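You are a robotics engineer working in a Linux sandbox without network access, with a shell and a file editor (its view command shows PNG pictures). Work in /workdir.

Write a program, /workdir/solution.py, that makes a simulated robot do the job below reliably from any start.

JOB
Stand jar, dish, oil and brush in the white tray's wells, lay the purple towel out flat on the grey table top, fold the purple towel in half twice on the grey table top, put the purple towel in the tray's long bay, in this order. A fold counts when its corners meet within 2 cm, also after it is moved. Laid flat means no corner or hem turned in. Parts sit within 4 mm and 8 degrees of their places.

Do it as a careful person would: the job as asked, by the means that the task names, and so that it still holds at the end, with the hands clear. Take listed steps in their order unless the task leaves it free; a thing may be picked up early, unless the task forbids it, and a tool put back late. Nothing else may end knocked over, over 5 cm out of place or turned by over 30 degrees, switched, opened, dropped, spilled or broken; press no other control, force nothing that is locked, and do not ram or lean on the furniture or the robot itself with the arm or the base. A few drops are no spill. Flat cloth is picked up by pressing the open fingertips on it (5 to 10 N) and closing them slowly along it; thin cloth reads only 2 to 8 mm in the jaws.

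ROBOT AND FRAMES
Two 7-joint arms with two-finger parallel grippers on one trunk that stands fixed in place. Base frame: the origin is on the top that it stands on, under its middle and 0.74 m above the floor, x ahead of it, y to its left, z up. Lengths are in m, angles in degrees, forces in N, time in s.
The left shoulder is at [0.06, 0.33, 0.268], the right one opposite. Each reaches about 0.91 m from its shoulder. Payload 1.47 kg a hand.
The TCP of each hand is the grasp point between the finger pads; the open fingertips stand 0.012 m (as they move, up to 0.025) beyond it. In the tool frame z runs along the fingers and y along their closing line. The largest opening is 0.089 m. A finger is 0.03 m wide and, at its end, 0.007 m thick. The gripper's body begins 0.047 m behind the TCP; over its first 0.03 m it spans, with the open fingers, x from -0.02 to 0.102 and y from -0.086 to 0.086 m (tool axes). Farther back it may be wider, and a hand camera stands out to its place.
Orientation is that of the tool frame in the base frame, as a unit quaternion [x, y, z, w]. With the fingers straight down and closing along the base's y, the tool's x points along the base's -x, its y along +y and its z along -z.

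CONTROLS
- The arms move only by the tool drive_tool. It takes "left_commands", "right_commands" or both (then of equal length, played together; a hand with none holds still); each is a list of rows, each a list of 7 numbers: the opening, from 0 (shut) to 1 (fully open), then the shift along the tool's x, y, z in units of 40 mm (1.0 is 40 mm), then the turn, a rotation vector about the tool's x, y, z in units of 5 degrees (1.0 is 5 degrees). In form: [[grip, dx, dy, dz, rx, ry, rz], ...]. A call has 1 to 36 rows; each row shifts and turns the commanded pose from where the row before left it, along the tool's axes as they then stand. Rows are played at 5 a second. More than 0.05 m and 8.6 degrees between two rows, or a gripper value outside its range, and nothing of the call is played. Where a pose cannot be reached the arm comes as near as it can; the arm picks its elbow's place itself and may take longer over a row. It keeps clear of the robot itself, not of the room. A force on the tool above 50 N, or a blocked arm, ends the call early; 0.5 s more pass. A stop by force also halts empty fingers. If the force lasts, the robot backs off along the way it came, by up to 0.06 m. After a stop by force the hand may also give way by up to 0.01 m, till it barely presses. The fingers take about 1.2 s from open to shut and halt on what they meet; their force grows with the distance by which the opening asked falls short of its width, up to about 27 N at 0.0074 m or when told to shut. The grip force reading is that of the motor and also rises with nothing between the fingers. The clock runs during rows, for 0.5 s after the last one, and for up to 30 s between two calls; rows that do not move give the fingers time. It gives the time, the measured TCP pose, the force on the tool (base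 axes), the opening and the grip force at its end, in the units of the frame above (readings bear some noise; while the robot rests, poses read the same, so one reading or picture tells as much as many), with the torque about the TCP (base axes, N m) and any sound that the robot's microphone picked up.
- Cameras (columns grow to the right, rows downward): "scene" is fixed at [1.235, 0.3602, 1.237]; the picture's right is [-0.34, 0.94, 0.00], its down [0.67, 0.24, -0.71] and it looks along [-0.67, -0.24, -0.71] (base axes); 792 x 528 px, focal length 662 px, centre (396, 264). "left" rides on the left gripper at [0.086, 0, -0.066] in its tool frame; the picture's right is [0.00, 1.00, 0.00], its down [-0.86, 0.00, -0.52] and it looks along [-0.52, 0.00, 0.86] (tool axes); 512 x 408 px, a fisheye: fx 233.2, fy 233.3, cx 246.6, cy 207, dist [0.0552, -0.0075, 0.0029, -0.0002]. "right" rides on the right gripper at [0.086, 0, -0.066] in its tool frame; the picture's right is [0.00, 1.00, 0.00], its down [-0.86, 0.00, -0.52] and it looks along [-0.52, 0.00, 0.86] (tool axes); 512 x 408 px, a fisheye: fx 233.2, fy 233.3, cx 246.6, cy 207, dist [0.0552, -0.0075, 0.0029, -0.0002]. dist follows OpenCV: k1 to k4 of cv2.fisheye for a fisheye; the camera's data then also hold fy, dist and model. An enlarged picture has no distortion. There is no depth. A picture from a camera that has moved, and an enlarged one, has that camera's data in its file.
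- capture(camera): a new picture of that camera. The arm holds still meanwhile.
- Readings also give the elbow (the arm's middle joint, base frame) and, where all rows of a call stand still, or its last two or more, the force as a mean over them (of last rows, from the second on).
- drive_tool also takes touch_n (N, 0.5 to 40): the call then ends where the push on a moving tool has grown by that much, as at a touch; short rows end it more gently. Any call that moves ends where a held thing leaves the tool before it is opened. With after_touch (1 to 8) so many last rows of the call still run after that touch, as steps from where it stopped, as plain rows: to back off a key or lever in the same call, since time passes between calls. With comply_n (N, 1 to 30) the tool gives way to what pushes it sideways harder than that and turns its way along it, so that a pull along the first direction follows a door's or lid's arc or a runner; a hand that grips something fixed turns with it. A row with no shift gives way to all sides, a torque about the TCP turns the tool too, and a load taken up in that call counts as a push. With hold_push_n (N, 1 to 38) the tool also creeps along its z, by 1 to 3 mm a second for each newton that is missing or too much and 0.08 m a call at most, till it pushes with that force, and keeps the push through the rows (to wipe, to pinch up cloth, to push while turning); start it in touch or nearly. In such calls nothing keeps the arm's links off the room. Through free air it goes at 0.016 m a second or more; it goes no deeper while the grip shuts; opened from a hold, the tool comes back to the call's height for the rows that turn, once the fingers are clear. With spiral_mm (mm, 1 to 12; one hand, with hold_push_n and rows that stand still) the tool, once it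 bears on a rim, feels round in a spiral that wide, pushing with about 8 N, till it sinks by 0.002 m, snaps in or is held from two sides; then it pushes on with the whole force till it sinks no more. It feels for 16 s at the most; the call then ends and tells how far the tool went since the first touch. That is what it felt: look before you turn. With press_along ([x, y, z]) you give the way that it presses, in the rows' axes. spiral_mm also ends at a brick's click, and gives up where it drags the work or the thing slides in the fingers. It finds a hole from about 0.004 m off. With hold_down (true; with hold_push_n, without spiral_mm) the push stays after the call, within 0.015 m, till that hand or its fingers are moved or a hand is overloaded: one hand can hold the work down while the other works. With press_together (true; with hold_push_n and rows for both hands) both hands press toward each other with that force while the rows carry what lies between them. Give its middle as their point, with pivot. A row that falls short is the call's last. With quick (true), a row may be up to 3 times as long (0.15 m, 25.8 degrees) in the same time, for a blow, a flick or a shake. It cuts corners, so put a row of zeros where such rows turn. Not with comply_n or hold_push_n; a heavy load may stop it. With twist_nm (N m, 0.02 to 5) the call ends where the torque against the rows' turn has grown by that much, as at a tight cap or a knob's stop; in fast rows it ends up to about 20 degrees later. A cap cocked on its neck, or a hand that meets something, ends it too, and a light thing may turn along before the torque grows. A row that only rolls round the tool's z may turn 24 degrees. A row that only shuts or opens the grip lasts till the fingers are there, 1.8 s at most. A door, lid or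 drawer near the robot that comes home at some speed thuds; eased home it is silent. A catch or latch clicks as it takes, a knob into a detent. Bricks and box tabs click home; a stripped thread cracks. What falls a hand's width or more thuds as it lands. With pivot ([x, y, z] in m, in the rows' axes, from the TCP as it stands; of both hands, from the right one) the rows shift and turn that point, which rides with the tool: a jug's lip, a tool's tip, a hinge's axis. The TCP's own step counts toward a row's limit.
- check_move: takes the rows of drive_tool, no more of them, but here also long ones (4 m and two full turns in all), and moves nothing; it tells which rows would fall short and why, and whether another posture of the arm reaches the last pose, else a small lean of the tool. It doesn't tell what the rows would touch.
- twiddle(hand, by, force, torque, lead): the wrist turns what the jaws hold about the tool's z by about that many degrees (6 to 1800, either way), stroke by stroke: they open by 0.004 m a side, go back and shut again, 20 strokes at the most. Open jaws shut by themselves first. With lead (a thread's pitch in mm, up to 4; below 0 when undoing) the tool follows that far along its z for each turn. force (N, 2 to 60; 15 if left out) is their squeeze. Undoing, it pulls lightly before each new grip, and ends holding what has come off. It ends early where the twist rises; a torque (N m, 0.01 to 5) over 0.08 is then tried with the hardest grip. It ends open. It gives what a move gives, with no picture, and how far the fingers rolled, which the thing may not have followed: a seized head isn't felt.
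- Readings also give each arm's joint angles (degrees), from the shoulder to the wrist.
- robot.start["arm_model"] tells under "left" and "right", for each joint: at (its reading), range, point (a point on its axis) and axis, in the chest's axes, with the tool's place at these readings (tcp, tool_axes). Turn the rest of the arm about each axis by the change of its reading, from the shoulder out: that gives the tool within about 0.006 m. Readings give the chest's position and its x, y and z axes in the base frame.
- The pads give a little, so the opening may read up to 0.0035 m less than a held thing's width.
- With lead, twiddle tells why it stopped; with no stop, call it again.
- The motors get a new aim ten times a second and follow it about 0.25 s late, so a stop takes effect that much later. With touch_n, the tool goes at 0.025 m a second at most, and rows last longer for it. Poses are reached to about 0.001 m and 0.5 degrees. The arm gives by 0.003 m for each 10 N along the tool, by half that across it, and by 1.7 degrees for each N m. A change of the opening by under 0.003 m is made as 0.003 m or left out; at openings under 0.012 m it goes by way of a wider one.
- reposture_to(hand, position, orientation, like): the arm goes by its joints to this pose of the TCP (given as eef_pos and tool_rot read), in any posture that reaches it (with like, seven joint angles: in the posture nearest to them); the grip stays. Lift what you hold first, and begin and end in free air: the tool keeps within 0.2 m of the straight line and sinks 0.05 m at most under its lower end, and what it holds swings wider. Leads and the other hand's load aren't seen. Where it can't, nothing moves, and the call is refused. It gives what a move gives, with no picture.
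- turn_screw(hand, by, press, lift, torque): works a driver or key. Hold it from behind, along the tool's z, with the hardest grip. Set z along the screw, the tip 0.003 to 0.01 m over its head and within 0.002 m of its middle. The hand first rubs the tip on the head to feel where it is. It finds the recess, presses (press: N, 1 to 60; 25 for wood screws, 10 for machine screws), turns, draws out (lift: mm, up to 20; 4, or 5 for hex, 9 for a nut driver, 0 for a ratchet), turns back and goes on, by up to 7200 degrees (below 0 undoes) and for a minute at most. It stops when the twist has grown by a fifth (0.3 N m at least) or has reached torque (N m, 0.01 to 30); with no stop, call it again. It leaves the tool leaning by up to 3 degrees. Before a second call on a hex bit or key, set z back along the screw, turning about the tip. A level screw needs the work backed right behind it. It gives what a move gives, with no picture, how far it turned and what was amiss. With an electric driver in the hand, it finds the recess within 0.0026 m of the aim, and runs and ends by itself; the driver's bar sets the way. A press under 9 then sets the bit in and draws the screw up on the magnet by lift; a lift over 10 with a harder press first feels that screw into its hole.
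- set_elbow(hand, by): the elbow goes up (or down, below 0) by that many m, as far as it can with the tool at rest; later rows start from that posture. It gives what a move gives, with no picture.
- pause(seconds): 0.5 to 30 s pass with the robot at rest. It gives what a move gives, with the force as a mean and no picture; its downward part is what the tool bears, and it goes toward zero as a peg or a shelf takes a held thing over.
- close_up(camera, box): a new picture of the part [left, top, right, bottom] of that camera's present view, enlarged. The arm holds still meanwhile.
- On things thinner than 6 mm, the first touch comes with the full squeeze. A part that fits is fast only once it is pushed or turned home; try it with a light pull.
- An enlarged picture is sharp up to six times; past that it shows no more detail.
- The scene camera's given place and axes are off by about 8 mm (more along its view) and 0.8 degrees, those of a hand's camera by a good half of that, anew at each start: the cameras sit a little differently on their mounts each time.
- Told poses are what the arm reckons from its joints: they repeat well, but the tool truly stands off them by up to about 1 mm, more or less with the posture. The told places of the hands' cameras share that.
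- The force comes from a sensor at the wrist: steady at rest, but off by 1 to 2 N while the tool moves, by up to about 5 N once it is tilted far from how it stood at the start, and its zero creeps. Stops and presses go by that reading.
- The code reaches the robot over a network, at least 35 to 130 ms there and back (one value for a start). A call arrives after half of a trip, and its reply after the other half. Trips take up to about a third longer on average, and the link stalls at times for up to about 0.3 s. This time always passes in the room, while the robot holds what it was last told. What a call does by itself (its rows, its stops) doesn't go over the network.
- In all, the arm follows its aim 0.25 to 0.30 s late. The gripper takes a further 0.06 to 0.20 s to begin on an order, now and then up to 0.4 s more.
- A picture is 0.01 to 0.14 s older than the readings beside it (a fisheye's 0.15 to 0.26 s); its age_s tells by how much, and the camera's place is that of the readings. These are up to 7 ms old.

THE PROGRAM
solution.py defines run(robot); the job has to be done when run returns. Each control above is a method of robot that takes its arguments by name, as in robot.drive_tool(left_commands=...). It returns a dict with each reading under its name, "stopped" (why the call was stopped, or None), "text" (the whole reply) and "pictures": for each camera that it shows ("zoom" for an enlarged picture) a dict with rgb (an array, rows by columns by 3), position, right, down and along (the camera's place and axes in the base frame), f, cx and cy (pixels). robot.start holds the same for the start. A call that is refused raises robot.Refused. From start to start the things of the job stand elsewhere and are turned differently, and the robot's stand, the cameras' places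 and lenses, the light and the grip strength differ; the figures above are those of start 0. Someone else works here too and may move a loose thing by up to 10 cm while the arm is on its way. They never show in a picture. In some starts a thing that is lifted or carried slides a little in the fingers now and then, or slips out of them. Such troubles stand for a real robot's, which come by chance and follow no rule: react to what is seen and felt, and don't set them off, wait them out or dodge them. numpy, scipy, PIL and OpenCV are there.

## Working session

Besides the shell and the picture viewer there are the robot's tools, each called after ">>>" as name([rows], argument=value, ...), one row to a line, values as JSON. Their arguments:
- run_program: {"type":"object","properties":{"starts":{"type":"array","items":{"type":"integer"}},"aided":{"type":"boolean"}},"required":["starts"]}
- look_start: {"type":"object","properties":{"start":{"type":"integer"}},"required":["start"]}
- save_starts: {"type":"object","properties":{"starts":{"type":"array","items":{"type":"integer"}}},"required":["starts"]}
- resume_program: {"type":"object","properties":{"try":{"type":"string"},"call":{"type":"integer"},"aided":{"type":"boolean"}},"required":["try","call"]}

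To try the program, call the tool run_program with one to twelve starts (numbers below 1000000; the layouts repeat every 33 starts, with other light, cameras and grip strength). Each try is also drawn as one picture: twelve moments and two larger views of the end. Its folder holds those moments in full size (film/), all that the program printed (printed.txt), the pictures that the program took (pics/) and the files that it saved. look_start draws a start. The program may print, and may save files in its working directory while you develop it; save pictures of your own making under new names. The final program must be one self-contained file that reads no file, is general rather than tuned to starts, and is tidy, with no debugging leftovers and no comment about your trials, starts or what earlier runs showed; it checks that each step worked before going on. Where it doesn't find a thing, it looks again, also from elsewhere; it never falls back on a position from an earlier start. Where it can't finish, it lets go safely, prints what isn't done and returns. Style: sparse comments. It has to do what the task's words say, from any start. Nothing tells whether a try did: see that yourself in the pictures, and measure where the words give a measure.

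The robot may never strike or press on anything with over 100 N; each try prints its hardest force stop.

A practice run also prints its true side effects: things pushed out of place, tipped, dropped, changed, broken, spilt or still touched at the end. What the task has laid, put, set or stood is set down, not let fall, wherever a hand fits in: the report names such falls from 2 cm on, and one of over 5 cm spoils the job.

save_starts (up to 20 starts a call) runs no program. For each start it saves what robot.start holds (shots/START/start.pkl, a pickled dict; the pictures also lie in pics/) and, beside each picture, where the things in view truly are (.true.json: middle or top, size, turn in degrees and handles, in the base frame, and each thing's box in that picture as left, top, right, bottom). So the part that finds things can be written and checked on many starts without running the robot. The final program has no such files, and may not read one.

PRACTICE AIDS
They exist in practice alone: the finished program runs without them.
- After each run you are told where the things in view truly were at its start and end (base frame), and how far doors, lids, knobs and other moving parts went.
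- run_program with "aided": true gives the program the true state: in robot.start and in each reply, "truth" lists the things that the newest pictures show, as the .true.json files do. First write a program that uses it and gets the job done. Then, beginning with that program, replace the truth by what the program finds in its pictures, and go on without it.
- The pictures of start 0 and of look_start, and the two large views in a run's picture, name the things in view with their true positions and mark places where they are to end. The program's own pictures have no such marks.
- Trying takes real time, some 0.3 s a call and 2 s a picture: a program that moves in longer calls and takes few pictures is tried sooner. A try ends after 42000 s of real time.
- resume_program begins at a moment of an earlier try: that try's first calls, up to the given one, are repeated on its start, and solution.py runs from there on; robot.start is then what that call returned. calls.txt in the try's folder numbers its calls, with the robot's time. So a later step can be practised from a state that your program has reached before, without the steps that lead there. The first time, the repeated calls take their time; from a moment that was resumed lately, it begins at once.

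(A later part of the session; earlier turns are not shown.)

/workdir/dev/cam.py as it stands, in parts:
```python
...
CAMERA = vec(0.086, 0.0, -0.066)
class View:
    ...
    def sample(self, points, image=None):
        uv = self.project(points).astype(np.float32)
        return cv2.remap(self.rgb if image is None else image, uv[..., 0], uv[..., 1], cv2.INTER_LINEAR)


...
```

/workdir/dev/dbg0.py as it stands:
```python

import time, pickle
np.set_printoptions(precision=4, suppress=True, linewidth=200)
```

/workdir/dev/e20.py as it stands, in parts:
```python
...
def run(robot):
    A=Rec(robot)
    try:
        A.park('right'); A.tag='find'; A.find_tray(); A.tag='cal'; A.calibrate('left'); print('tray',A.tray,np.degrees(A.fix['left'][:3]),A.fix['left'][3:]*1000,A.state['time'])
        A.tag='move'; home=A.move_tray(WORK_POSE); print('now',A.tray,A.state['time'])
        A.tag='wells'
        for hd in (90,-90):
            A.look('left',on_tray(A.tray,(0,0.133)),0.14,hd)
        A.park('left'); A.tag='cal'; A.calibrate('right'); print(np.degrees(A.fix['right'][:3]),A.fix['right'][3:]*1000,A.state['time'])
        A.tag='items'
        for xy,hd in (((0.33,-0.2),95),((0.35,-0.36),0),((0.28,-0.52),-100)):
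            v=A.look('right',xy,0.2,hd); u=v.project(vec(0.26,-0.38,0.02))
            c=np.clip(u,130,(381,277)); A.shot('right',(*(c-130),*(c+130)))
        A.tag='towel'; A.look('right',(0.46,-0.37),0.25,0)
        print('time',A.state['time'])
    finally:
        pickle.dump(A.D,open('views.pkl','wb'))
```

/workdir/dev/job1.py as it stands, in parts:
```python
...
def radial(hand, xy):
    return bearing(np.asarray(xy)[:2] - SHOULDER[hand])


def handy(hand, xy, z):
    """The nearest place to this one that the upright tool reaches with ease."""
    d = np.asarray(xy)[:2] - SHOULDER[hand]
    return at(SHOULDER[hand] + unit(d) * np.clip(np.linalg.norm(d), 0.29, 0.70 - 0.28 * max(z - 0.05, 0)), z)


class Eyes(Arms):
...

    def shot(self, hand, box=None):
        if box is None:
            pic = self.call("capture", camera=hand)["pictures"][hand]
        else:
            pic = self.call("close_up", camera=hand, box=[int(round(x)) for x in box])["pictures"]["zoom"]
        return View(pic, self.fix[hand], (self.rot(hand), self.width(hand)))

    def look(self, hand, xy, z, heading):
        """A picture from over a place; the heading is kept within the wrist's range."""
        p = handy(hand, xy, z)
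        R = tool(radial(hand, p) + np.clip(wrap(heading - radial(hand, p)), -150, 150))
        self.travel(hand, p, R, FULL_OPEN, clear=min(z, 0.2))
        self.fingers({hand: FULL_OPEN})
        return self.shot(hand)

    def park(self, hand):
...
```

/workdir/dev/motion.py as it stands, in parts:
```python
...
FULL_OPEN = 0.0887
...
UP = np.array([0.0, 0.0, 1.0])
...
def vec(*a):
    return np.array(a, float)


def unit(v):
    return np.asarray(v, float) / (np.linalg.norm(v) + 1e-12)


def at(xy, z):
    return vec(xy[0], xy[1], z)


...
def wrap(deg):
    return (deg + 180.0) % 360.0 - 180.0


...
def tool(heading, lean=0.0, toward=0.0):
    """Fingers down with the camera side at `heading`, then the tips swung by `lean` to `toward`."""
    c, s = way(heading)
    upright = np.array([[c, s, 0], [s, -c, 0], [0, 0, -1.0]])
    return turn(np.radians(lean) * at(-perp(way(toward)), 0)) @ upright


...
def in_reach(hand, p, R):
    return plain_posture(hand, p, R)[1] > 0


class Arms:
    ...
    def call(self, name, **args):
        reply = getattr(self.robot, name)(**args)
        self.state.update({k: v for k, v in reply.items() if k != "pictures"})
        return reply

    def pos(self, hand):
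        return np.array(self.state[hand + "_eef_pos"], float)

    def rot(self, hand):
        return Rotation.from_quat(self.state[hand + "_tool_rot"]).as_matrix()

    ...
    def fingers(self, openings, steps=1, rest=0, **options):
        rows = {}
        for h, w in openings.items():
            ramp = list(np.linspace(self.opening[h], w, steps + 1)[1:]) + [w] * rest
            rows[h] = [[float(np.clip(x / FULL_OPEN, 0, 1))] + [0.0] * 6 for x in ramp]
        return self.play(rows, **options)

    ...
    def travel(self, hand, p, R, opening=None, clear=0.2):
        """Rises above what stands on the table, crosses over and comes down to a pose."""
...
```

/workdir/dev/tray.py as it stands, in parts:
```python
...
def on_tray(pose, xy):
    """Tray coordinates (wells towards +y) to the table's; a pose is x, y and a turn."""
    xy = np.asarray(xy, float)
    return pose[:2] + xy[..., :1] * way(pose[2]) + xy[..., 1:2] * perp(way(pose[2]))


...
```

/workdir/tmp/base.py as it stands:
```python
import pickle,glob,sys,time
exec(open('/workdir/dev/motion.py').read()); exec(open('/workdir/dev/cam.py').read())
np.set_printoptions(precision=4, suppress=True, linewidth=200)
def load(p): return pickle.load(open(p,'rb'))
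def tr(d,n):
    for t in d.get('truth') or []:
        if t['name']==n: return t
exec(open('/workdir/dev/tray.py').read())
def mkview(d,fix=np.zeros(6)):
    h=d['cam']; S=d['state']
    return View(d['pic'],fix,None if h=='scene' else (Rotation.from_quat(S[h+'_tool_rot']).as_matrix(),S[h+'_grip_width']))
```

>>> run_program(starts=[0,1,2], aided=true)

```text
start 0: the program ran to its end; ended at 101 s after 66 calls; force stops 0; side effects: none; picture: runs/035_start0/film.png
truly, at the start (base frame, m): manicure tray middle [0.312, 0.238, 0.009], turned -98.0 degrees; hand cream jar middle [0.237, -0.255, 0.024], turned 22.0 degrees; dappen dish middle [0.228, -0.388, 0.02], turned -107.0 degrees; cuticle oil bottle middle [0.316, -0.495, 0.044], turned 0.0 degrees; dust brush middle [0.199, -0.51, 0.013], turned -85.0 degrees; purple towel middle [0.48, -0.365, 0.022], its own corners [[0.4, -0.291, 0.027], [0.607, -0.33, 0.004], [0.48, -0.478, 0.003], [0.477, -0.289, 0.007]], 27% lying open; grey table top top [0.225, -0.05, 0.0], turned 90.0 degrees; tray's long bay top [0.276, 0.243, 0.004], turned -98.0 degrees
truly, at the end (base frame, m): manicure tray middle [0.39, 0.249, 0.009], turned 0.0 degrees; hand cream jar middle [0.237, -0.255, 0.024], turned 22.0 degrees; dappen dish middle [0.228, -0.388, 0.02], turned -107.0 degrees; cuticle oil bottle middle [0.316, -0.495, 0.044], turned 0.0 degrees; dust brush middle [0.199, -0.51, 0.013], turned -85.0 degrees; purple towel middle [0.48, -0.365, 0.022], its own corners [[0.4, -0.291, 0.027], [0.607, -0.33, 0.004], [0.48, -0.478, 0.003], [0.477, -0.289, 0.007]], 27% lying open; grey table top top [0.225, -0.05, 0.0], turned 90.0 degrees; tray's long bay top [0.39, 0.213, 0.004], turned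 0.0 degrees; care board middle [0.279, -0.385, 0.003], turned 93.0 degrees
tray [  0.3121   0.2376 -97.9361] [-0.2876  0.1772  0.4747] [-3.2289 -0.5478 -0.8509] 26.8
now [0.39   0.2495 0.2733] 54.0
[0.3635 0.4128 0.0358] [-1.2137 -3.0465 11.7733] 87.5
time 101.2

start 1: the program ran to its end; ended at 105 s after 66 calls; force stops 0; side effects: none; picture: runs/035_start1/film.png
truly, at the start (base frame, m): manicure tray middle [0.381, 0.318, 0.009], turned 128.0 degrees; hand cream jar middle [0.305, -0.239, 0.024], turned 135.0 degrees; dappen dish middle [0.221, -0.237, 0.019], turned -144.0 degrees; cuticle oil bottle middle [0.24, -0.321, 0.044], turned -180.0 degrees; dust brush middle [0.353, -0.425, 0.012], turned 86.0 degrees; purple towel middle [0.481, -0.392, 0.022], its own corners [[0.407, -0.31, 0.027], [0.61, -0.367, 0.004], [0.471, -0.505, 0.003], [0.484, -0.315, 0.007]], 27% lying open; grey table top top [0.225, -0.05, 0.0], turned 90.0 degrees; tray's long bay top [0.41, 0.34, 0.004], turned 128.0 degrees; care board middle [0.265, -0.37, 0.003], turned 90.0 degrees
truly, at the end (base frame, m): manicure tray middle [0.389, 0.249, 0.009], turned 0.0 degrees; hand cream jar middle [0.305, -0.239, 0.024], turned 135.0 degrees; dappen dish middle [0.221, -0.237, 0.019], turned -144.0 degrees; cuticle oil bottle middle [0.24, -0.321, 0.044], turned -180.0 degrees; dust brush middle [0.353, -0.425, 0.012], turned 86.0 degrees; purple towel middle [0.481, -0.392, 0.022], its own corners [[0.407, -0.31, 0.027], [0.61, -0.367, 0.004], [0.471, -0.505, 0.003], [0.484, -0.315, 0.007]], 27% lying open; grey table top top [0.225, -0.05, 0.0], turned 90.0 degrees; tray's long bay top [0.389, 0.213, 0.004], turned 0.0 degrees; care board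 middle [0.265, -0.37, 0.003], turned 90.0 degrees
tray [  0.3802   0.3163 127.9166] [0.5817 0.5126 0.2061] [ -0.2864   0.6483 -14.4129] 27.0
now [0.3885 0.2477 0.2376] 59.2
[0.2407 0.7051 0.2836] [-1.5678 -1.238   4.3098] 91.4
time 104.3

start 2: the program ran to its end; ended at 101 s after 67 calls; force stops 0; side effects: none; picture: runs/035_start2/film.png
truly, at the start (base frame, m): manicure tray middle [0.451, 0.306, 0.009], turned 164.0 degrees; hand cream jar middle [0.268, -0.288, 0.025], turned 87.0 degrees; dappen dish middle [0.299, -0.407, 0.021], turned 96.0 degrees; cuticle oil bottle middle [0.247, -0.351, 0.044], turned 55.0 degrees; dust brush middle [0.174, -0.485, 0.012], turned 73.0 degrees; purple towel middle [0.473, -0.371, 0.022], its own corners [[0.4, -0.289, 0.027], [0.603, -0.349, 0.004], [0.461, -0.484, 0.003], [0.477, -0.295, 0.007]], 28% lying open; grey table top top [0.225, -0.05, 0.0], turned 90.0 degrees; tray's long bay top [0.461, 0.341, 0.004], turned 164.0 degrees; care board middle [0.263, -0.373, 0.003], turned 87.0 degrees
truly, at the end (base frame, m): manicure tray middle [0.389, 0.25, 0.009], turned 0.0 degrees; hand cream jar middle [0.268, -0.288, 0.025], turned 87.0 degrees; dappen dish middle [0.299, -0.407, 0.021], turned 96.0 degrees; cuticle oil bottle middle [0.247, -0.351, 0.044], turned 55.0 degrees; dust brush middle [0.174, -0.485, 0.012], turned 73.0 degrees; purple towel middle [0.473, -0.371, 0.022], its own corners [[0.4, -0.289, 0.027], [0.603, -0.349, 0.004], [0.461, -0.484, 0.003], [0.477, -0.295, 0.007]], 28% lying open; grey table top top [0.225, -0.05, 0.0], turned 90.0 degrees; tray's long bay top [0.389, 0.214, 0.004], turned 0.0 degrees; care board middle [0.263, -0.373, 0.003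], turned 87.0 degrees
tray [  0.4508   0.3052 163.9686] [-0.0759 -0.1204 -0.2038] [-0.3129  4.2779  3.0956] 25.8
now [0.3884 0.2508 0.5538] 58.5
[0.6709 0.4965 0.091 ] [ 0.5516 -2.392   0.8277] 89.0
time 101.4
```

```bash
cd /workdir; python3 - <<'EOF'
exec(open('tmp/base.py').read())
rows=[]
for s in (0,1,2):
    D=load(f'runs/035_start{s}/views.pkl')
    rows.append(np.hstack([d['pic']['rgb'][...,::-1] for d in D if d['tag']=='items' and d['pic']['rgb'].shape[0]==512]))
cv2.imwrite('tmp/a.jpg',np.vstack(rows))
EOF
```

```text
(no output)
```

View /workdir/tmp/a.jpg

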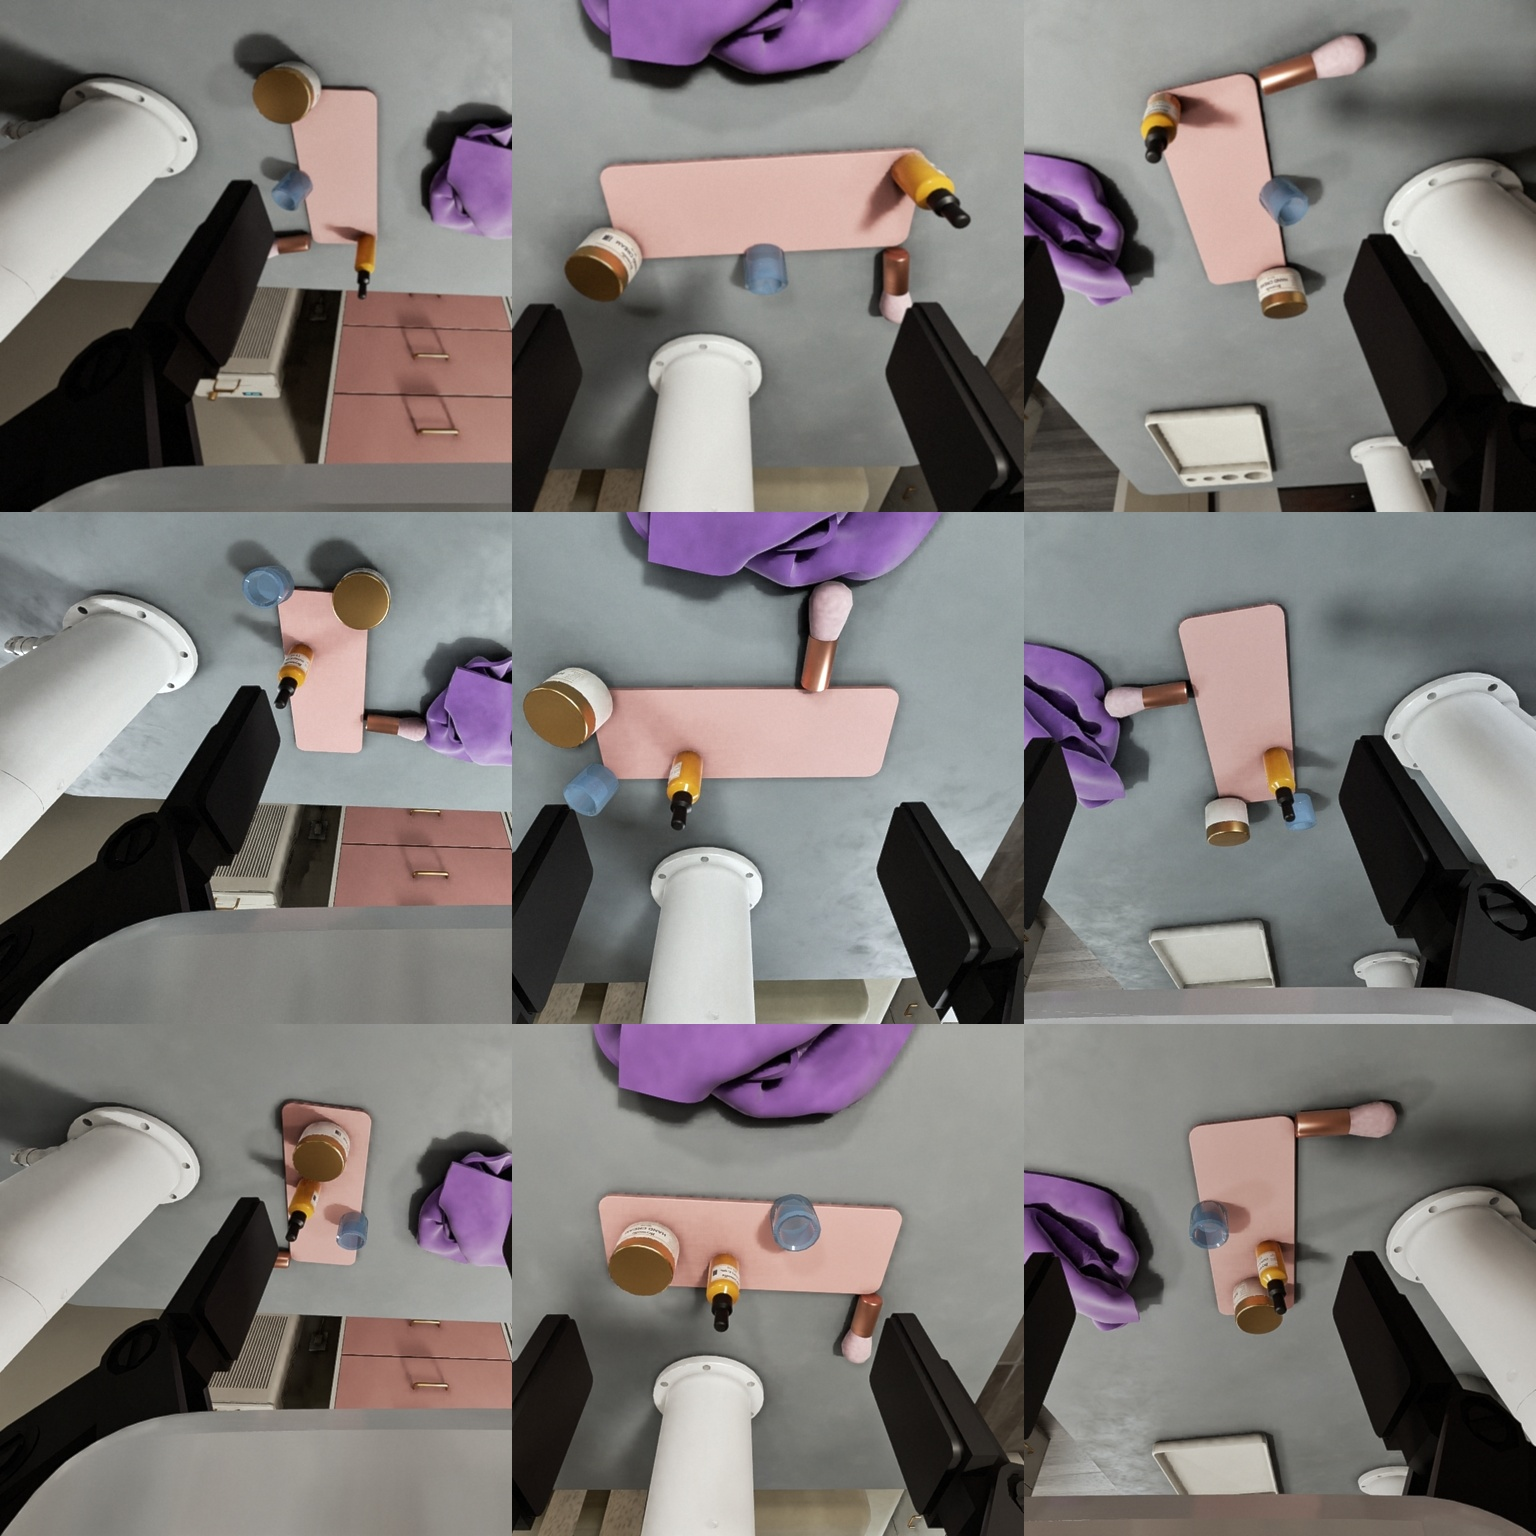

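```bash
cd /workdir; python3 - <<'EOF'
s=open('/workdir/dev/job1.py').read()
s=s.replace('''    def look(self, hand, xy, z, heading):
        """A picture from over a place; the heading is kept within the wrist's range."""
        p = handy(hand, xy, z)
        R = tool(radial(hand, p) + np.clip(wrap(heading - radial(hand, p)), -150, 150))
        self.travel(hand, p, R, FULL_OPEN, clear=min(z, 0.2))
        self.fingers({hand: FULL_OPEN})
        return self.shot(hand)
''','''    def look(self, hand, xy, z, heading, lean=0, target=None, half=130):
        """A picture from over a place, enlarged around a target; leaning takes the fingers out of the view."""
        p = handy(hand, xy, z)
        heading = radial(hand, p) + np.clip(wrap(heading - radial(hand, p)), -150, 150)
        while lean > 0 and not in_reach(hand, p, tool(heading, lean, heading)):
            lean = max(lean - 5, 0)
        self.travel(hand, p, tool(heading, lean, heading), FULL_OPEN, clear=min(z, 0.2))
        self.fingers({hand: FULL_OPEN})
        return self.shot(hand, target, half)
''')
s=s.replace('''    def shot(self, hand, box=None):
        if box is None:
            pic = self.call("capture", camera=hand)["pictures"][hand]
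        else:
            pic = self.call("close_up", camera=hand, box=[int(round(x)) for x in box])["pictures"]["zoom"]
''','''    def shot(self, hand, target=None, half=100):
        if target is None:
            pic = self.call("capture", camera=hand)["pictures"][hand]
        else:
            d = self.rot(hand).T @ (target - self.pos(hand)) - CAMERA
            across = vec(d[1], d @ vec(-0.857, 0, -0.515))
            middle = vec(250, 205) + 240 * unit(across) * np.arctan2(np.linalg.norm(across), d @ vec(-0.515, 0, 0.857))
            middle = np.clip(middle, half, vec(511, 407) - half)
            box = [int(x) for x in (*(middle - half), *(middle + half))]
            pic = self.call("close_up", camera=hand, box=box)["pictures"]["zoom"]
''')
open('/workdir/dev/job1.py','w').write(s)
s=open('/workdir/dev/e20.py').read()
a=s.index("        for xy,hd in"); b=s.index("        A.tag='towel'")
s=s[:a]+'''        for xy,hd,l in (((0.33,-0.27),105,22),((0.35,-0.38),0,0),((0.31,-0.49),-105,22)):
            A.look('right',xy,0.22,hd,l,vec(0.26,-0.38,0.02),135)
'''+s[b:]
s=s.replace("""        for hd in (90,-90):
            A.look('left',on_tray(A.tray,(0,0.133)),0.14,hd)""","""        for hd in (90,-90):
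            w=on_tray(A.tray,(0,0.133)); A.look('left',w,0.14,hd,0,at(w,0.017),120)""")
s=s.replace("print('tray',A.tray,np.degrees(A.fix['left'][:3]),A.fix['left'][3:]*1000,A.state['time'])","pass").replace("print(np.degrees(A.fix['right'][:3]),A.fix['right'][3:]*1000,A.state['time'])","pass").replace("        print('time',A.state['time'])\n","")
open('/workdir/dev/e20.py','w').write(s)
EOF
dev/mk.sh dev/motion.py dev/cam.py dev/tray.py dev/job1.py dev/dbg0.py dev/e20.py
```

```text
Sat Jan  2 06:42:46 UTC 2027
```

>>> run_program(starts=[4,7,11,13,17,20,23,24,28,30,31,21], aided=true)

```text
start 4: the program ran to its end; ended at 102 s after 63 calls; force stops 0; side effects: none; picture: runs/036_start4/film.png
truly, at the start (base frame, m): manicure tray middle [0.322, 0.293, 0.009], turned -109.0 degrees; hand cream jar middle [0.225, -0.28, 0.025], turned 108.0 degrees; dappen dish middle [0.232, -0.465, 0.02], turned 86.0 degrees; cuticle oil bottle middle [0.21, -0.355, 0.044], turned 161.0 degrees; dust brush middle [0.296, -0.449, 0.044], turned -155.0 degrees; purple towel middle [0.451, -0.332, 0.022], its own corners [[0.358, -0.274, 0.027], [0.57, -0.274, 0.004], [0.472, -0.444, 0.003], [0.434, -0.258, 0.007]], 27% lying open; grey table top top [0.225, -0.05, 0.0], turned 90.0 degrees; tray's long bay top [0.288, 0.304, 0.004], turned -109.0 degrees
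truly, at the end (base frame, m): manicure tray middle [0.389, 0.248, 0.009], turned 0.0 degrees; hand cream jar middle [0.225, -0.28, 0.025], turned 108.0 degrees; dappen dish middle [0.232, -0.465, 0.02], turned 86.0 degrees; cuticle oil bottle middle [0.21, -0.355, 0.044], turned 161.0 degrees; dust brush middle [0.296, -0.449, 0.044], turned -155.0 degrees; purple towel middle [0.451, -0.332, 0.022], its own corners [[0.358, -0.274, 0.027], [0.57, -0.274, 0.004], [0.472, -0.444, 0.003], [0.434, -0.258, 0.007]], 27% lying open; grey table top top [0.225, -0.05, 0.0], turned 90.0 degrees; tray's long bay top [0.389, 0.212, 0.004], turned 0.0 degrees; care board middle [0.251, -0.36, 0.003], turned 108.0 degrees
now [0.3887 0.2475 0.0499] 54.1

start 7: the program ran to its end; ended at 98 s after 63 calls; force stops 0; side effects: none; picture: runs/036_start7/film.png
truly, at the start (base frame, m): manicure tray middle [0.397, 0.309, 0.009], turned 33.0 degrees; hand cream jar middle [0.214, -0.238, 0.024], turned 135.0 degrees; dappen dish middle [0.239, -0.335, 0.021], turned 76.0 degrees; cuticle oil bottle middle [0.34, -0.42, 0.013], turned -91.0 degrees; dust brush middle [0.216, -0.474, 0.044], turned -154.0 degrees; purple towel middle [0.471, -0.399, 0.022], its own corners [[0.374, -0.348, 0.027], [0.585, -0.331, 0.004], [0.501, -0.508, 0.003], [0.448, -0.326, 0.007]], 27% lying open; grey table top top [0.225, -0.05, 0.0], turned 90.0 degrees; tray's long bay top [0.416, 0.278, 0.004], turned 33.0 degrees; care board middle [0.242, -0.37, 0.003], turned 91.0 degrees
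truly, at the end (base frame, m): manicure tray middle [0.39, 0.25, 0.009], turned 0.0 degrees; hand cream jar middle [0.214, -0.238, 0.024], turned 135.0 degrees; dappen dish middle [0.239, -0.335, 0.021], turned 76.0 degrees; cuticle oil bottle middle [0.34, -0.42, 0.013], turned -91.0 degrees; dust brush middle [0.216, -0.474, 0.044], turned -154.0 degrees; purple towel middle [0.471, -0.399, 0.022], its own corners [[0.374, -0.348, 0.027], [0.585, -0.331, 0.004], [0.501, -0.508, 0.003], [0.448, -0.326, 0.007]], 27% lying open; grey table top top [0.225, -0.05, 0.0], turned 90.0 degrees; tray's long bay top [0.391, 0.214, 0.004], turned 0.0 degrees; care board middle [0.242, -0.37, 0.003], turned 91.0 degrees
now [0.3902 0.2501 0.2725] 51.0

start 11: the program ran to its end; ended at 104 s after 63 calls; force stops 0; side effects: none; picture: runs/036_start11/film.png
truly, at the start (base frame, m): manicure tray middle [0.339, 0.3, 0.009], turned -110.0 degrees; hand cream jar middle [0.287, -0.246, 0.025], turned -173.0 degrees; dappen dish middle [0.237, -0.384, 0.021], turned -84.0 degrees; cuticle oil bottle middle [0.174, -0.322, 0.013], turned 94.0 degrees; dust brush middle [0.267, -0.531, 0.012], turned 13.0 degrees; purple towel middle [0.468, -0.441, 0.022], its own corners [[0.39, -0.364, 0.027], [0.596, -0.411, 0.004], [0.463, -0.554, 0.003], [0.468, -0.365, 0.007]], 27% lying open; grey table top top [0.225, -0.05, 0.0], turned 90.0 degrees; tray's long bay top [0.305, 0.312, 0.004], turned -110.0 degrees; care board middle [0.272, -0.368, 0.003], turned 91.0 degrees
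truly, at the end (base frame, m): manicure tray middle [0.39, 0.248, 0.009], turned 0.0 degrees; hand cream jar middle [0.287, -0.246, 0.025], turned -173.0 degrees; dappen dish middle [0.237, -0.384, 0.021], turned -84.0 degrees; cuticle oil bottle middle [0.174, -0.322, 0.013], turned 94.0 degrees; dust brush middle [0.267, -0.531, 0.012], turned 13.0 degrees; purple towel middle [0.468, -0.441, 0.022], its own corners [[0.39, -0.364, 0.027], [0.596, -0.411, 0.004], [0.463, -0.554, 0.003], [0.468, -0.365, 0.007]], 27% lying open; grey table top top [0.225, -0.05, 0.0], turned 90.0 degrees; tray's long bay top [0.39, 0.212, 0.004], turned 0.0 degrees; care board middle [0.272, -0.368, 0.003], turned 91.0 degrees
now [ 0.391   0.2497 -0.2624] 56.4

start 13: the program ran to its end; ended at 96 s after 63 calls; force stops 0; side effects: none; picture: runs/036_start13/film.png
truly, at the start (base frame, m): manicure tray middle [0.408, 0.282, 0.009], turned 33.0 degrees; hand cream jar middle [0.282, -0.257, 0.025], turned 111.0 degrees; dappen dish middle [0.325, -0.374, 0.02], turned 94.0 degrees; cuticle oil bottle middle [0.181, -0.234, 0.013], turned 77.0 degrees; dust brush middle [0.318, -0.489, 0.044], turned -75.0 degrees; purple towel middle [0.463, -0.408, 0.022], its own corners [[0.364, -0.361, 0.027], [0.573, -0.336, 0.004], [0.497, -0.516, 0.003], [0.437, -0.336, 0.007]], 27% lying open; grey table top top [0.225, -0.05, 0.0], turned 90.0 degrees; tray's long bay top [0.428, 0.252, 0.004], turned 33.0 degrees; care board middle [0.275, -0.377, 0.003], turned 95.0 degrees
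truly, at the end (base frame, m): manicure tray middle [0.389, 0.249, 0.009], turned 0.0 degrees; hand cream jar middle [0.282, -0.257, 0.025], turned 111.0 degrees; dappen dish middle [0.325, -0.374, 0.02], turned 94.0 degrees; cuticle oil bottle middle [0.181, -0.234, 0.013], turned 77.0 degrees; dust brush middle [0.318, -0.489, 0.044], turned -75.0 degrees; purple towel middle [0.463, -0.408, 0.022], its own corners [[0.364, -0.361, 0.027], [0.573, -0.336, 0.004], [0.497, -0.516, 0.003], [0.437, -0.336, 0.007]], 27% lying open; grey table top top [0.225, -0.05, 0.0], turned 90.0 degrees; tray's long bay top [0.389, 0.213, 0.004], turned 0.0 degrees; care board middle [0.275, -0.377, 0.003], turned 95.0 degrees
now [0.3901 0.2498 0.1807] 50.4

start 17: the program ran to its end; ended at 101 s after 63 calls; force stops 0; side effects: none; picture: runs/036_start17/film.png
truly, at the start (base frame, m): manicure tray middle [0.388, 0.267, 0.009], turned -119.0 degrees; hand cream jar middle [0.237, -0.25, 0.025], turned 165.0 degrees; dappen dish middle [0.213, -0.384, 0.02], turned -5.0 degrees; cuticle oil bottle middle [0.353, -0.345, 0.013], turned -89.0 degrees; dust brush middle [0.349, -0.274, 0.012], turned -91.0 degrees; purple towel middle [0.475, -0.387, 0.022], its own corners [[0.388, -0.32, 0.025], [0.597, -0.339, 0.004], [0.486, -0.499, 0.003], [0.466, -0.314, 0.006]], 27% lying open; grey table top top [0.225, -0.05, 0.0], turned 90.0 degrees; tray's long bay top [0.356, 0.285, 0.004], turned -119.0 degrees; care board middle [0.265, -0.37, 0.003], turned 90.0 degrees
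truly, at the end (base frame, m): manicure tray middle [0.39, 0.249, 0.009], turned 0.0 degrees; hand cream jar middle [0.237, -0.25, 0.025], turned 165.0 degrees; dappen dish middle [0.213, -0.384, 0.02], turned -5.0 degrees; cuticle oil bottle middle [0.353, -0.345, 0.013], turned -89.0 degrees; dust brush middle [0.349, -0.274, 0.012], turned -91.0 degrees; purple towel middle [0.475, -0.387, 0.022], its own corners [[0.388, -0.32, 0.025], [0.597, -0.339, 0.004], [0.486, -0.499, 0.003], [0.466, -0.314, 0.006]], 27% lying open; grey table top top [0.225, -0.05, 0.0], turned 90.0 degrees; tray's long bay top [0.39, 0.213, 0.004], turned 0.0 degrees; care board middle [0.265, -0.37, 0.003], turned 90.0 degrees
now [0.3904 0.2501 0.3171] 53.9

start 20: the program ran to its end; ended at 109 s after 64 calls; force stops 0; side effects: none; picture: runs/036_start20/film.png
truly, at the start (base frame, m): manicure tray middle [0.399, 0.369, 0.009], turned -176.0 degrees; hand cream jar middle [0.32, -0.243, 0.024], turned -9.0 degrees; dappen dish middle [0.213, -0.476, 0.019], turned 121.0 degrees; cuticle oil bottle middle [0.286, -0.333, 0.044], turned 114.0 degrees; dust brush middle [0.181, -0.337, 0.012], turned -92.0 degrees; purple towel middle [0.476, -0.339, 0.022], its own corners [[0.389, -0.272, 0.027], [0.599, -0.291, 0.004], [0.487, -0.451, 0.003], [0.466, -0.263, 0.007]], 27% lying open; grey table top top [0.225, -0.05, 0.0], turned 90.0 degrees; tray's long bay top [0.397, 0.405, 0.004], turned -176.0 degrees; care board middle [0.263, -0.345, 0.003], turned 87.0 degrees
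truly, at the end (base frame, m): manicure tray middle [0.392, 0.25, 0.009], turned 0.0 degrees; hand cream jar middle [0.32, -0.243, 0.024], turned -9.0 degrees; dappen dish middle [0.213, -0.476, 0.019], turned 121.0 degrees; cuticle oil bottle middle [0.286, -0.333, 0.044], turned 114.0 degrees; dust brush middle [0.181, -0.337, 0.012], turned -92.0 degrees; purple towel middle [0.476, -0.339, 0.022], its own corners [[0.389, -0.272, 0.027], [0.599, -0.291, 0.004], [0.487, -0.451, 0.003], [0.466, -0.263, 0.007]], 27% lying open; grey table top top [0.225, -0.05, 0.0], turned 90.0 degrees; tray's long bay top [0.392, 0.214, 0.004], turned 0.0 degrees; care board middle [0.263, -0.345, 0.003], turned 87.0 degrees
now [ 0.3927  0.2512 -0.0761] 61.1

start 23: the program ran to its end; ended at 102 s after 64 calls; force stops 0; side effects: none; picture: runs/036_start23/film.png
truly, at the start (base frame, m): manicure tray middle [0.336, 0.333, 0.009], turned -133.0 degrees; hand cream jar middle [0.214, -0.5, 0.024], turned 14.0 degrees; dappen dish middle [0.262, -0.411, 0.021], turned 94.0 degrees; cuticle oil bottle middle [0.354, -0.372, 0.014], turned 106.0 degrees; dust brush middle [0.314, -0.533, 0.013], turned -176.0 degrees; purple towel middle [0.467, -0.36, 0.022], its own corners [[0.369, -0.312, 0.028], [0.578, -0.29, 0.004], [0.5, -0.469, 0.003], [0.442, -0.289, 0.006]], 27% lying open; grey table top top [0.225, -0.05, 0.0], turned 90.0 degrees; tray's long bay top [0.31, 0.358, 0.004], turned -133.0 degrees
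truly, at the end (base frame, m): manicure tray middle [0.391, 0.247, 0.009], turned 0.0 degrees; hand cream jar middle [0.214, -0.5, 0.024], turned 14.0 degrees; dappen dish middle [0.262, -0.411, 0.021], turned 94.0 degrees; cuticle oil bottle middle [0.354, -0.372, 0.014], turned 106.0 degrees; dust brush middle [0.314, -0.533, 0.013], turned -176.0 degrees; purple towel middle [0.467, -0.36, 0.022], its own corners [[0.369, -0.312, 0.028], [0.578, -0.29, 0.004], [0.5, -0.469, 0.003], [0.442, -0.289, 0.006]], 27% lying open; grey table top top [0.225, -0.05, 0.0], turned 90.0 degrees; tray's long bay top [0.391, 0.211, 0.004], turned 0.0 degrees; care board middle [0.259, -0.372, 0.003], turned 94.0 degrees
now [0.3916 0.2475 0.0914] 55.8

start 24: the program ran to its end; ended at 109 s after 64 calls; force stops 0; side effects: none; picture: runs/036_start24/film.png
truly, at the start (base frame, m): manicure tray middle [0.437, 0.32, 0.009], turned -153.0 degrees; hand cream jar middle [0.212, -0.28, 0.024], turned -122.0 degrees; dappen dish middle [0.282, -0.425, 0.021], turned -115.0 degrees; cuticle oil bottle middle [0.173, -0.387, 0.013], turned 91.0 degrees; dust brush middle [0.179, -0.439, 0.012], turned -102.0 degrees; purple towel middle [0.444, -0.346, 0.022], its own corners [[0.348, -0.293, 0.027], [0.559, -0.282, 0.004], [0.471, -0.456, 0.003], [0.422, -0.273, 0.007]], 27% lying open; grey table top top [0.225, -0.05, 0.0], turned 90.0 degrees; tray's long bay top [0.42, 0.352, 0.004], turned -153.0 degrees; care board middle [0.265, -0.37, 0.003], turned 90.0 degrees
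truly, at the end (base frame, m): manicure tray middle [0.392, 0.248, 0.009], turned 0.0 degrees; hand cream jar middle [0.212, -0.28, 0.024], turned -122.0 degrees; dappen dish middle [0.282, -0.425, 0.021], turned -115.0 degrees; cuticle oil bottle middle [0.173, -0.387, 0.013], turned 91.0 degrees; dust brush middle [0.179, -0.439, 0.012], turned -102.0 degrees; purple towel middle [0.444, -0.346, 0.022], its own corners [[0.348, -0.293, 0.027], [0.559, -0.282, 0.004], [0.471, -0.456, 0.003], [0.422, -0.273, 0.007]], 27% lying open; grey table top top [0.225, -0.05, 0.0], turned 90.0 degrees; tray's long bay top [0.392, 0.212, 0.004], turned 0.0 degrees; care board middle [0.265, -0.37, 0.003], turned 90.0 degrees
now [0.3911 0.2482 0.3125] 60.4

start 28: the program ran to its end; ended at 108 s after 64 calls; force stops 0; side effects: none; picture: runs/036_start28/film.png
truly, at the start (base frame, m): manicure tray middle [0.364, 0.305, 0.009], turned -146.0 degrees; hand cream jar middle [0.307, -0.238, 0.025], turned 30.0 degrees; dappen dish middle [0.311, -0.386, 0.021], turned 95.0 degrees; cuticle oil bottle middle [0.225, -0.389, 0.044], turned -40.0 degrees; dust brush middle [0.181, -0.283, 0.012], turned 81.0 degrees; purple towel middle [0.461, -0.34, 0.022], its own corners [[0.39, -0.256, 0.027], [0.591, -0.321, 0.004], [0.447, -0.453, 0.003], [0.467, -0.264, 0.007]], 27% lying open; grey table top top [0.225, -0.05, 0.0], turned 90.0 degrees; tray's long bay top [0.343, 0.335, 0.004], turned -146.0 degrees; care board middle [0.268, -0.357, 0.003], turned 90.0 degrees
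truly, at the end (base frame, m): manicure tray middle [0.39, 0.248, 0.009], turned 0.0 degrees; hand cream jar middle [0.307, -0.238, 0.025], turned 30.0 degrees; dappen dish middle [0.311, -0.386, 0.021], turned 95.0 degrees; cuticle oil bottle middle [0.225, -0.389, 0.044], turned -40.0 degrees; dust brush middle [0.181, -0.283, 0.012], turned 81.0 degrees; purple towel middle [0.461, -0.34, 0.022], its own corners [[0.39, -0.256, 0.027], [0.591, -0.321, 0.004], [0.447, -0.453, 0.003], [0.467, -0.264, 0.007]], 27% lying open; grey table top top [0.225, -0.05, 0.0], turned 90.0 degrees; tray's long bay top [0.39, 0.212, 0.004], turned 0.0 degrees; care board middle [0.268, -0.357, 0.003], turned 90.0 degrees
now [ 0.3909  0.2497 -0.1521] 59.7

start 30: the program ran to its end; ended at 105 s after 64 calls; force stops 0; side effects: none; picture: runs/036_start30/film.png
truly, at the start (base frame, m): manicure tray middle [0.414, 0.279, 0.009], turned 159.0 degrees; hand cream jar middle [0.209, -0.308, 0.023], turned -163.0 degrees; dappen dish middle [0.316, -0.461, 0.02], turned 130.0 degrees; cuticle oil bottle middle [0.36, -0.35, 0.013], turned 83.0 degrees; dust brush middle [0.179, -0.484, 0.013], turned -63.0 degrees; purple towel middle [0.491, -0.334, 0.022], its own corners [[0.407, -0.263, 0.027], [0.616, -0.292, 0.004], [0.496, -0.447, 0.003], [0.484, -0.258, 0.007]], 27% lying open; grey table top top [0.225, -0.05, 0.0], turned 90.0 degrees; tray's long bay top [0.427, 0.313, 0.004], turned 159.0 degrees; care board middle [0.265, -0.37, 0.003], turned 90.0 degrees
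truly, at the end (base frame, m): manicure tray middle [0.392, 0.247, 0.009], turned 0.0 degrees; hand cream jar middle [0.209, -0.308, 0.023], turned -163.0 degrees; dappen dish middle [0.316, -0.461, 0.02], turned 130.0 degrees; cuticle oil bottle middle [0.36, -0.35, 0.013], turned 83.0 degrees; dust brush middle [0.179, -0.484, 0.013], turned -63.0 degrees; purple towel middle [0.491, -0.334, 0.022], its own corners [[0.407, -0.263, 0.027], [0.616, -0.292, 0.004], [0.496, -0.447, 0.003], [0.484, -0.258, 0.007]], 27% lying open; grey table top top [0.225, -0.05, 0.0], turned 90.0 degrees; tray's long bay top [0.392, 0.211, 0.004], turned 0.0 degrees; care board middle [0.265, -0.37, 0.003], turned 90.0 degrees
now [0.3911 0.2475 0.1931] 58.2

start 31: the program ran to its end; ended at 99 s after 63 calls; force stops 0; side effects: none; picture: runs/036_start31/film.png
truly, at the start (base frame, m): manicure tray middle [0.383, 0.263, 0.009], turned -69.0 degrees; hand cream jar middle [0.23, -0.28, 0.025], turned -60.0 degrees; dappen dish middle [0.26, -0.37, 0.021], turned -102.0 degrees; cuticle oil bottle middle [0.364, -0.292, 0.025], turned 15.0 degrees; dust brush middle [0.365, -0.411, 0.016], turned 68.0 degrees; purple towel middle [0.448, -0.343, 0.021], its own corners [[0.374, -0.27, 0.023], [0.572, -0.307, 0.004], [0.447, -0.457, 0.003], [0.443, -0.268, 0.003]], 26% lying open; grey table top top [0.225, -0.05, 0.0], turned 90.0 degrees; tray's long bay top [0.349, 0.25, 0.004], turned -69.0 degrees; care board middle [0.267, -0.372, 0.003], turned 87.0 degrees
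truly, at the end (base frame, m): manicure tray middle [0.39, 0.249, 0.009], turned 0.0 degrees; hand cream jar middle [0.23, -0.28, 0.025], turned -60.0 degrees; dappen dish middle [0.26, -0.37, 0.021], turned -102.0 degrees; cuticle oil bottle middle [0.364, -0.292, 0.025], turned 15.0 degrees; dust brush middle [0.365, -0.411, 0.016], turned 68.0 degrees; purple towel middle [0.448, -0.343, 0.021], its own corners [[0.374, -0.27, 0.023], [0.572, -0.307, 0.004], [0.447, -0.457, 0.003], [0.443, -0.268, 0.003]], 26% lying open; grey table top top [0.225, -0.05, 0.0], turned 90.0 degrees; tray's long bay top [0.39, 0.213, 0.004], turned 0.0 degrees; care board middle [0.267, -0.372, 0.003], turned 87.0 degrees
now [ 0.3895  0.2498 -0.2158] 54.4

start 21: the program ran to its end; ended at 105 s after 64 calls; force stops 0; side effects: none; picture: runs/036_start21/film.png
truly, at the start (base frame, m): manicure tray middle [0.347, 0.269, 0.009], turned -161.0 degrees; hand cream jar middle [0.224, -0.236, 0.023], turned -57.0 degrees; dappen dish middle [0.293, -0.352, 0.021], turned 108.0 degrees; cuticle oil bottle middle [0.233, -0.357, 0.044], turned -163.0 degrees; dust brush middle [0.232, -0.412, 0.044], turned -8.0 degrees; purple towel middle [0.465, -0.403, 0.022], its own corners [[0.414, -0.306, 0.027], [0.597, -0.412, 0.004], [0.428, -0.51, 0.003], [0.487, -0.33, 0.007]], 27% lying open; grey table top top [0.225, -0.05, 0.0], turned 90.0 degrees; tray's long bay top [0.335, 0.303, 0.004], turned -161.0 degrees
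truly, at the end (base frame, m): manicure tray middle [0.391, 0.249, 0.009], turned 0.0 degrees; hand cream jar middle [0.224, -0.236, 0.023], turned -57.0 degrees; dappen dish middle [0.293, -0.352, 0.021], turned 108.0 degrees; cuticle oil bottle middle [0.233, -0.357, 0.044], turned -163.0 degrees; dust brush middle [0.232, -0.412, 0.044], turned -8.0 degrees; purple towel middle [0.465, -0.403, 0.022], its own corners [[0.414, -0.306, 0.027], [0.597, -0.412, 0.004], [0.428, -0.51, 0.003], [0.487, -0.33, 0.007]], 27% lying open; grey table top top [0.225, -0.05, 0.0], turned 90.0 degrees; tray's long bay top [0.391, 0.213, 0.004], turned 0.0 degrees; care board middle [0.267, -0.374, 0.003], turned 89.0 degrees
now [0.3911 0.2494 0.0398] 58.6
```

```bash
cd /workdir; python3 - <<'EOF'
exec(open('tmp/base.py').read())
ims=[]
for f in sorted(glob.glob('runs/036_start*/views.pkl')):
    D=load(f); I=[d for d in D if d['tag']=='items']
    ims.append(np.hstack([cv2.resize(d['pic']['rgb'][...,::-1],None,fx=0.62,fy=0.62,interpolation=cv2.INTER_AREA) for d in I]))
cv2.imwrite('tmp/a.jpg',np.vstack([np.hstack(ims[i:i+2]) for i in range(0,12,2)]))
EOF
```

```text
(no output)
```

View /workdir/tmp/a.jpg

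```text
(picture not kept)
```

```bash
cd /workdir; cat >> tmp/base.py <<'EOF'
NAMES={'jar':'hand cream jar','dish':'dappen dish','oil':'cuticle oil bottle','brush':'dust brush'}
def truths(D):
    T={}
    for d in D:
        for t in d.get('truth') or []: T.setdefault(t['name'],t)
    return T
def fv(d): return mkview(d,d['fix'])
EOF
python3 - <<'EOF'
exec(open('tmp/base.py').read())
ims=[]
def cut(run,k,name,axis=None):
    D=load(f'runs/{run}/views.pkl'); t=truths(D)[NAMES[name]]; I=[d for d in D if d['tag']=='items' and d['pic']['rgb'].shape[0]==512]; v=fv(I[k])
    c=vec(*t['centre']); a=UP if axis is None else unit(axis); s=unit(np.cross(a,c-v.origin))
    x,z=np.meshgrid(np.arange(-0.035,0.035,0.00025),np.arange(0.05,-0.05,-0.00025))
    im=np.ascontiguousarray(v.sample(c+x[...,None]*s+z[...,None]*a)[...,::-1])
    for q in range(0,400,40): cv2.line(im,(0,q),(12,q),(0,255,0),1); cv2.line(im,(268,q),(280,q),(0,255,0),1)
    for q in range(20,280,40): cv2.line(im,(q,0),(q,12),(0,255,0),1); cv2.line(im,(q,388),(q,400),(0,255,0),1)
    ims.append(im); print(run,name,t['yaw'],t['tilt'],t['centre'],'elev',np.degrees(np.arcsin(unit(v.origin-c)@a)).round())
cut('036_start30',1,'oil',vec(1,-0.05,0)); cut('036_start7',1,'oil',vec(1,0,0)); cut('036_start23',1,'brush',vec(0.07,-1,0.07)); cut('035_start1',1,'brush',vec(1,-0.07,0.07))
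cut('035_start2',2,'jar'); cut('035_start2',0,'dish'); cut('035_start0',0,'oil')
cv2.imwrite('tmp/a.jpg',np.hstack(ims))
EOF
```

```text
036_start30 oil 83.0 90 [0.36, -0.35, 0.013] elev 15.0
036_start7 oil -91.0 90 [0.34, -0.42, 0.013] elev 20.0
036_start23 brush -176.0 86 [0.314, -0.533, 0.013] elev -22.0
035_start1 brush 86.0 86 [0.353, -0.425, 0.012] elev 20.0
035_start2 jar 87.0 0 [0.268, -0.288, 0.025] elev 37.0
035_start2 dish 96.0 0 [0.299, -0.407, 0.021] elev 40.0
035_start0 oil 0.0 0 [0.316, -0.495, 0.044] elev 29.0
```

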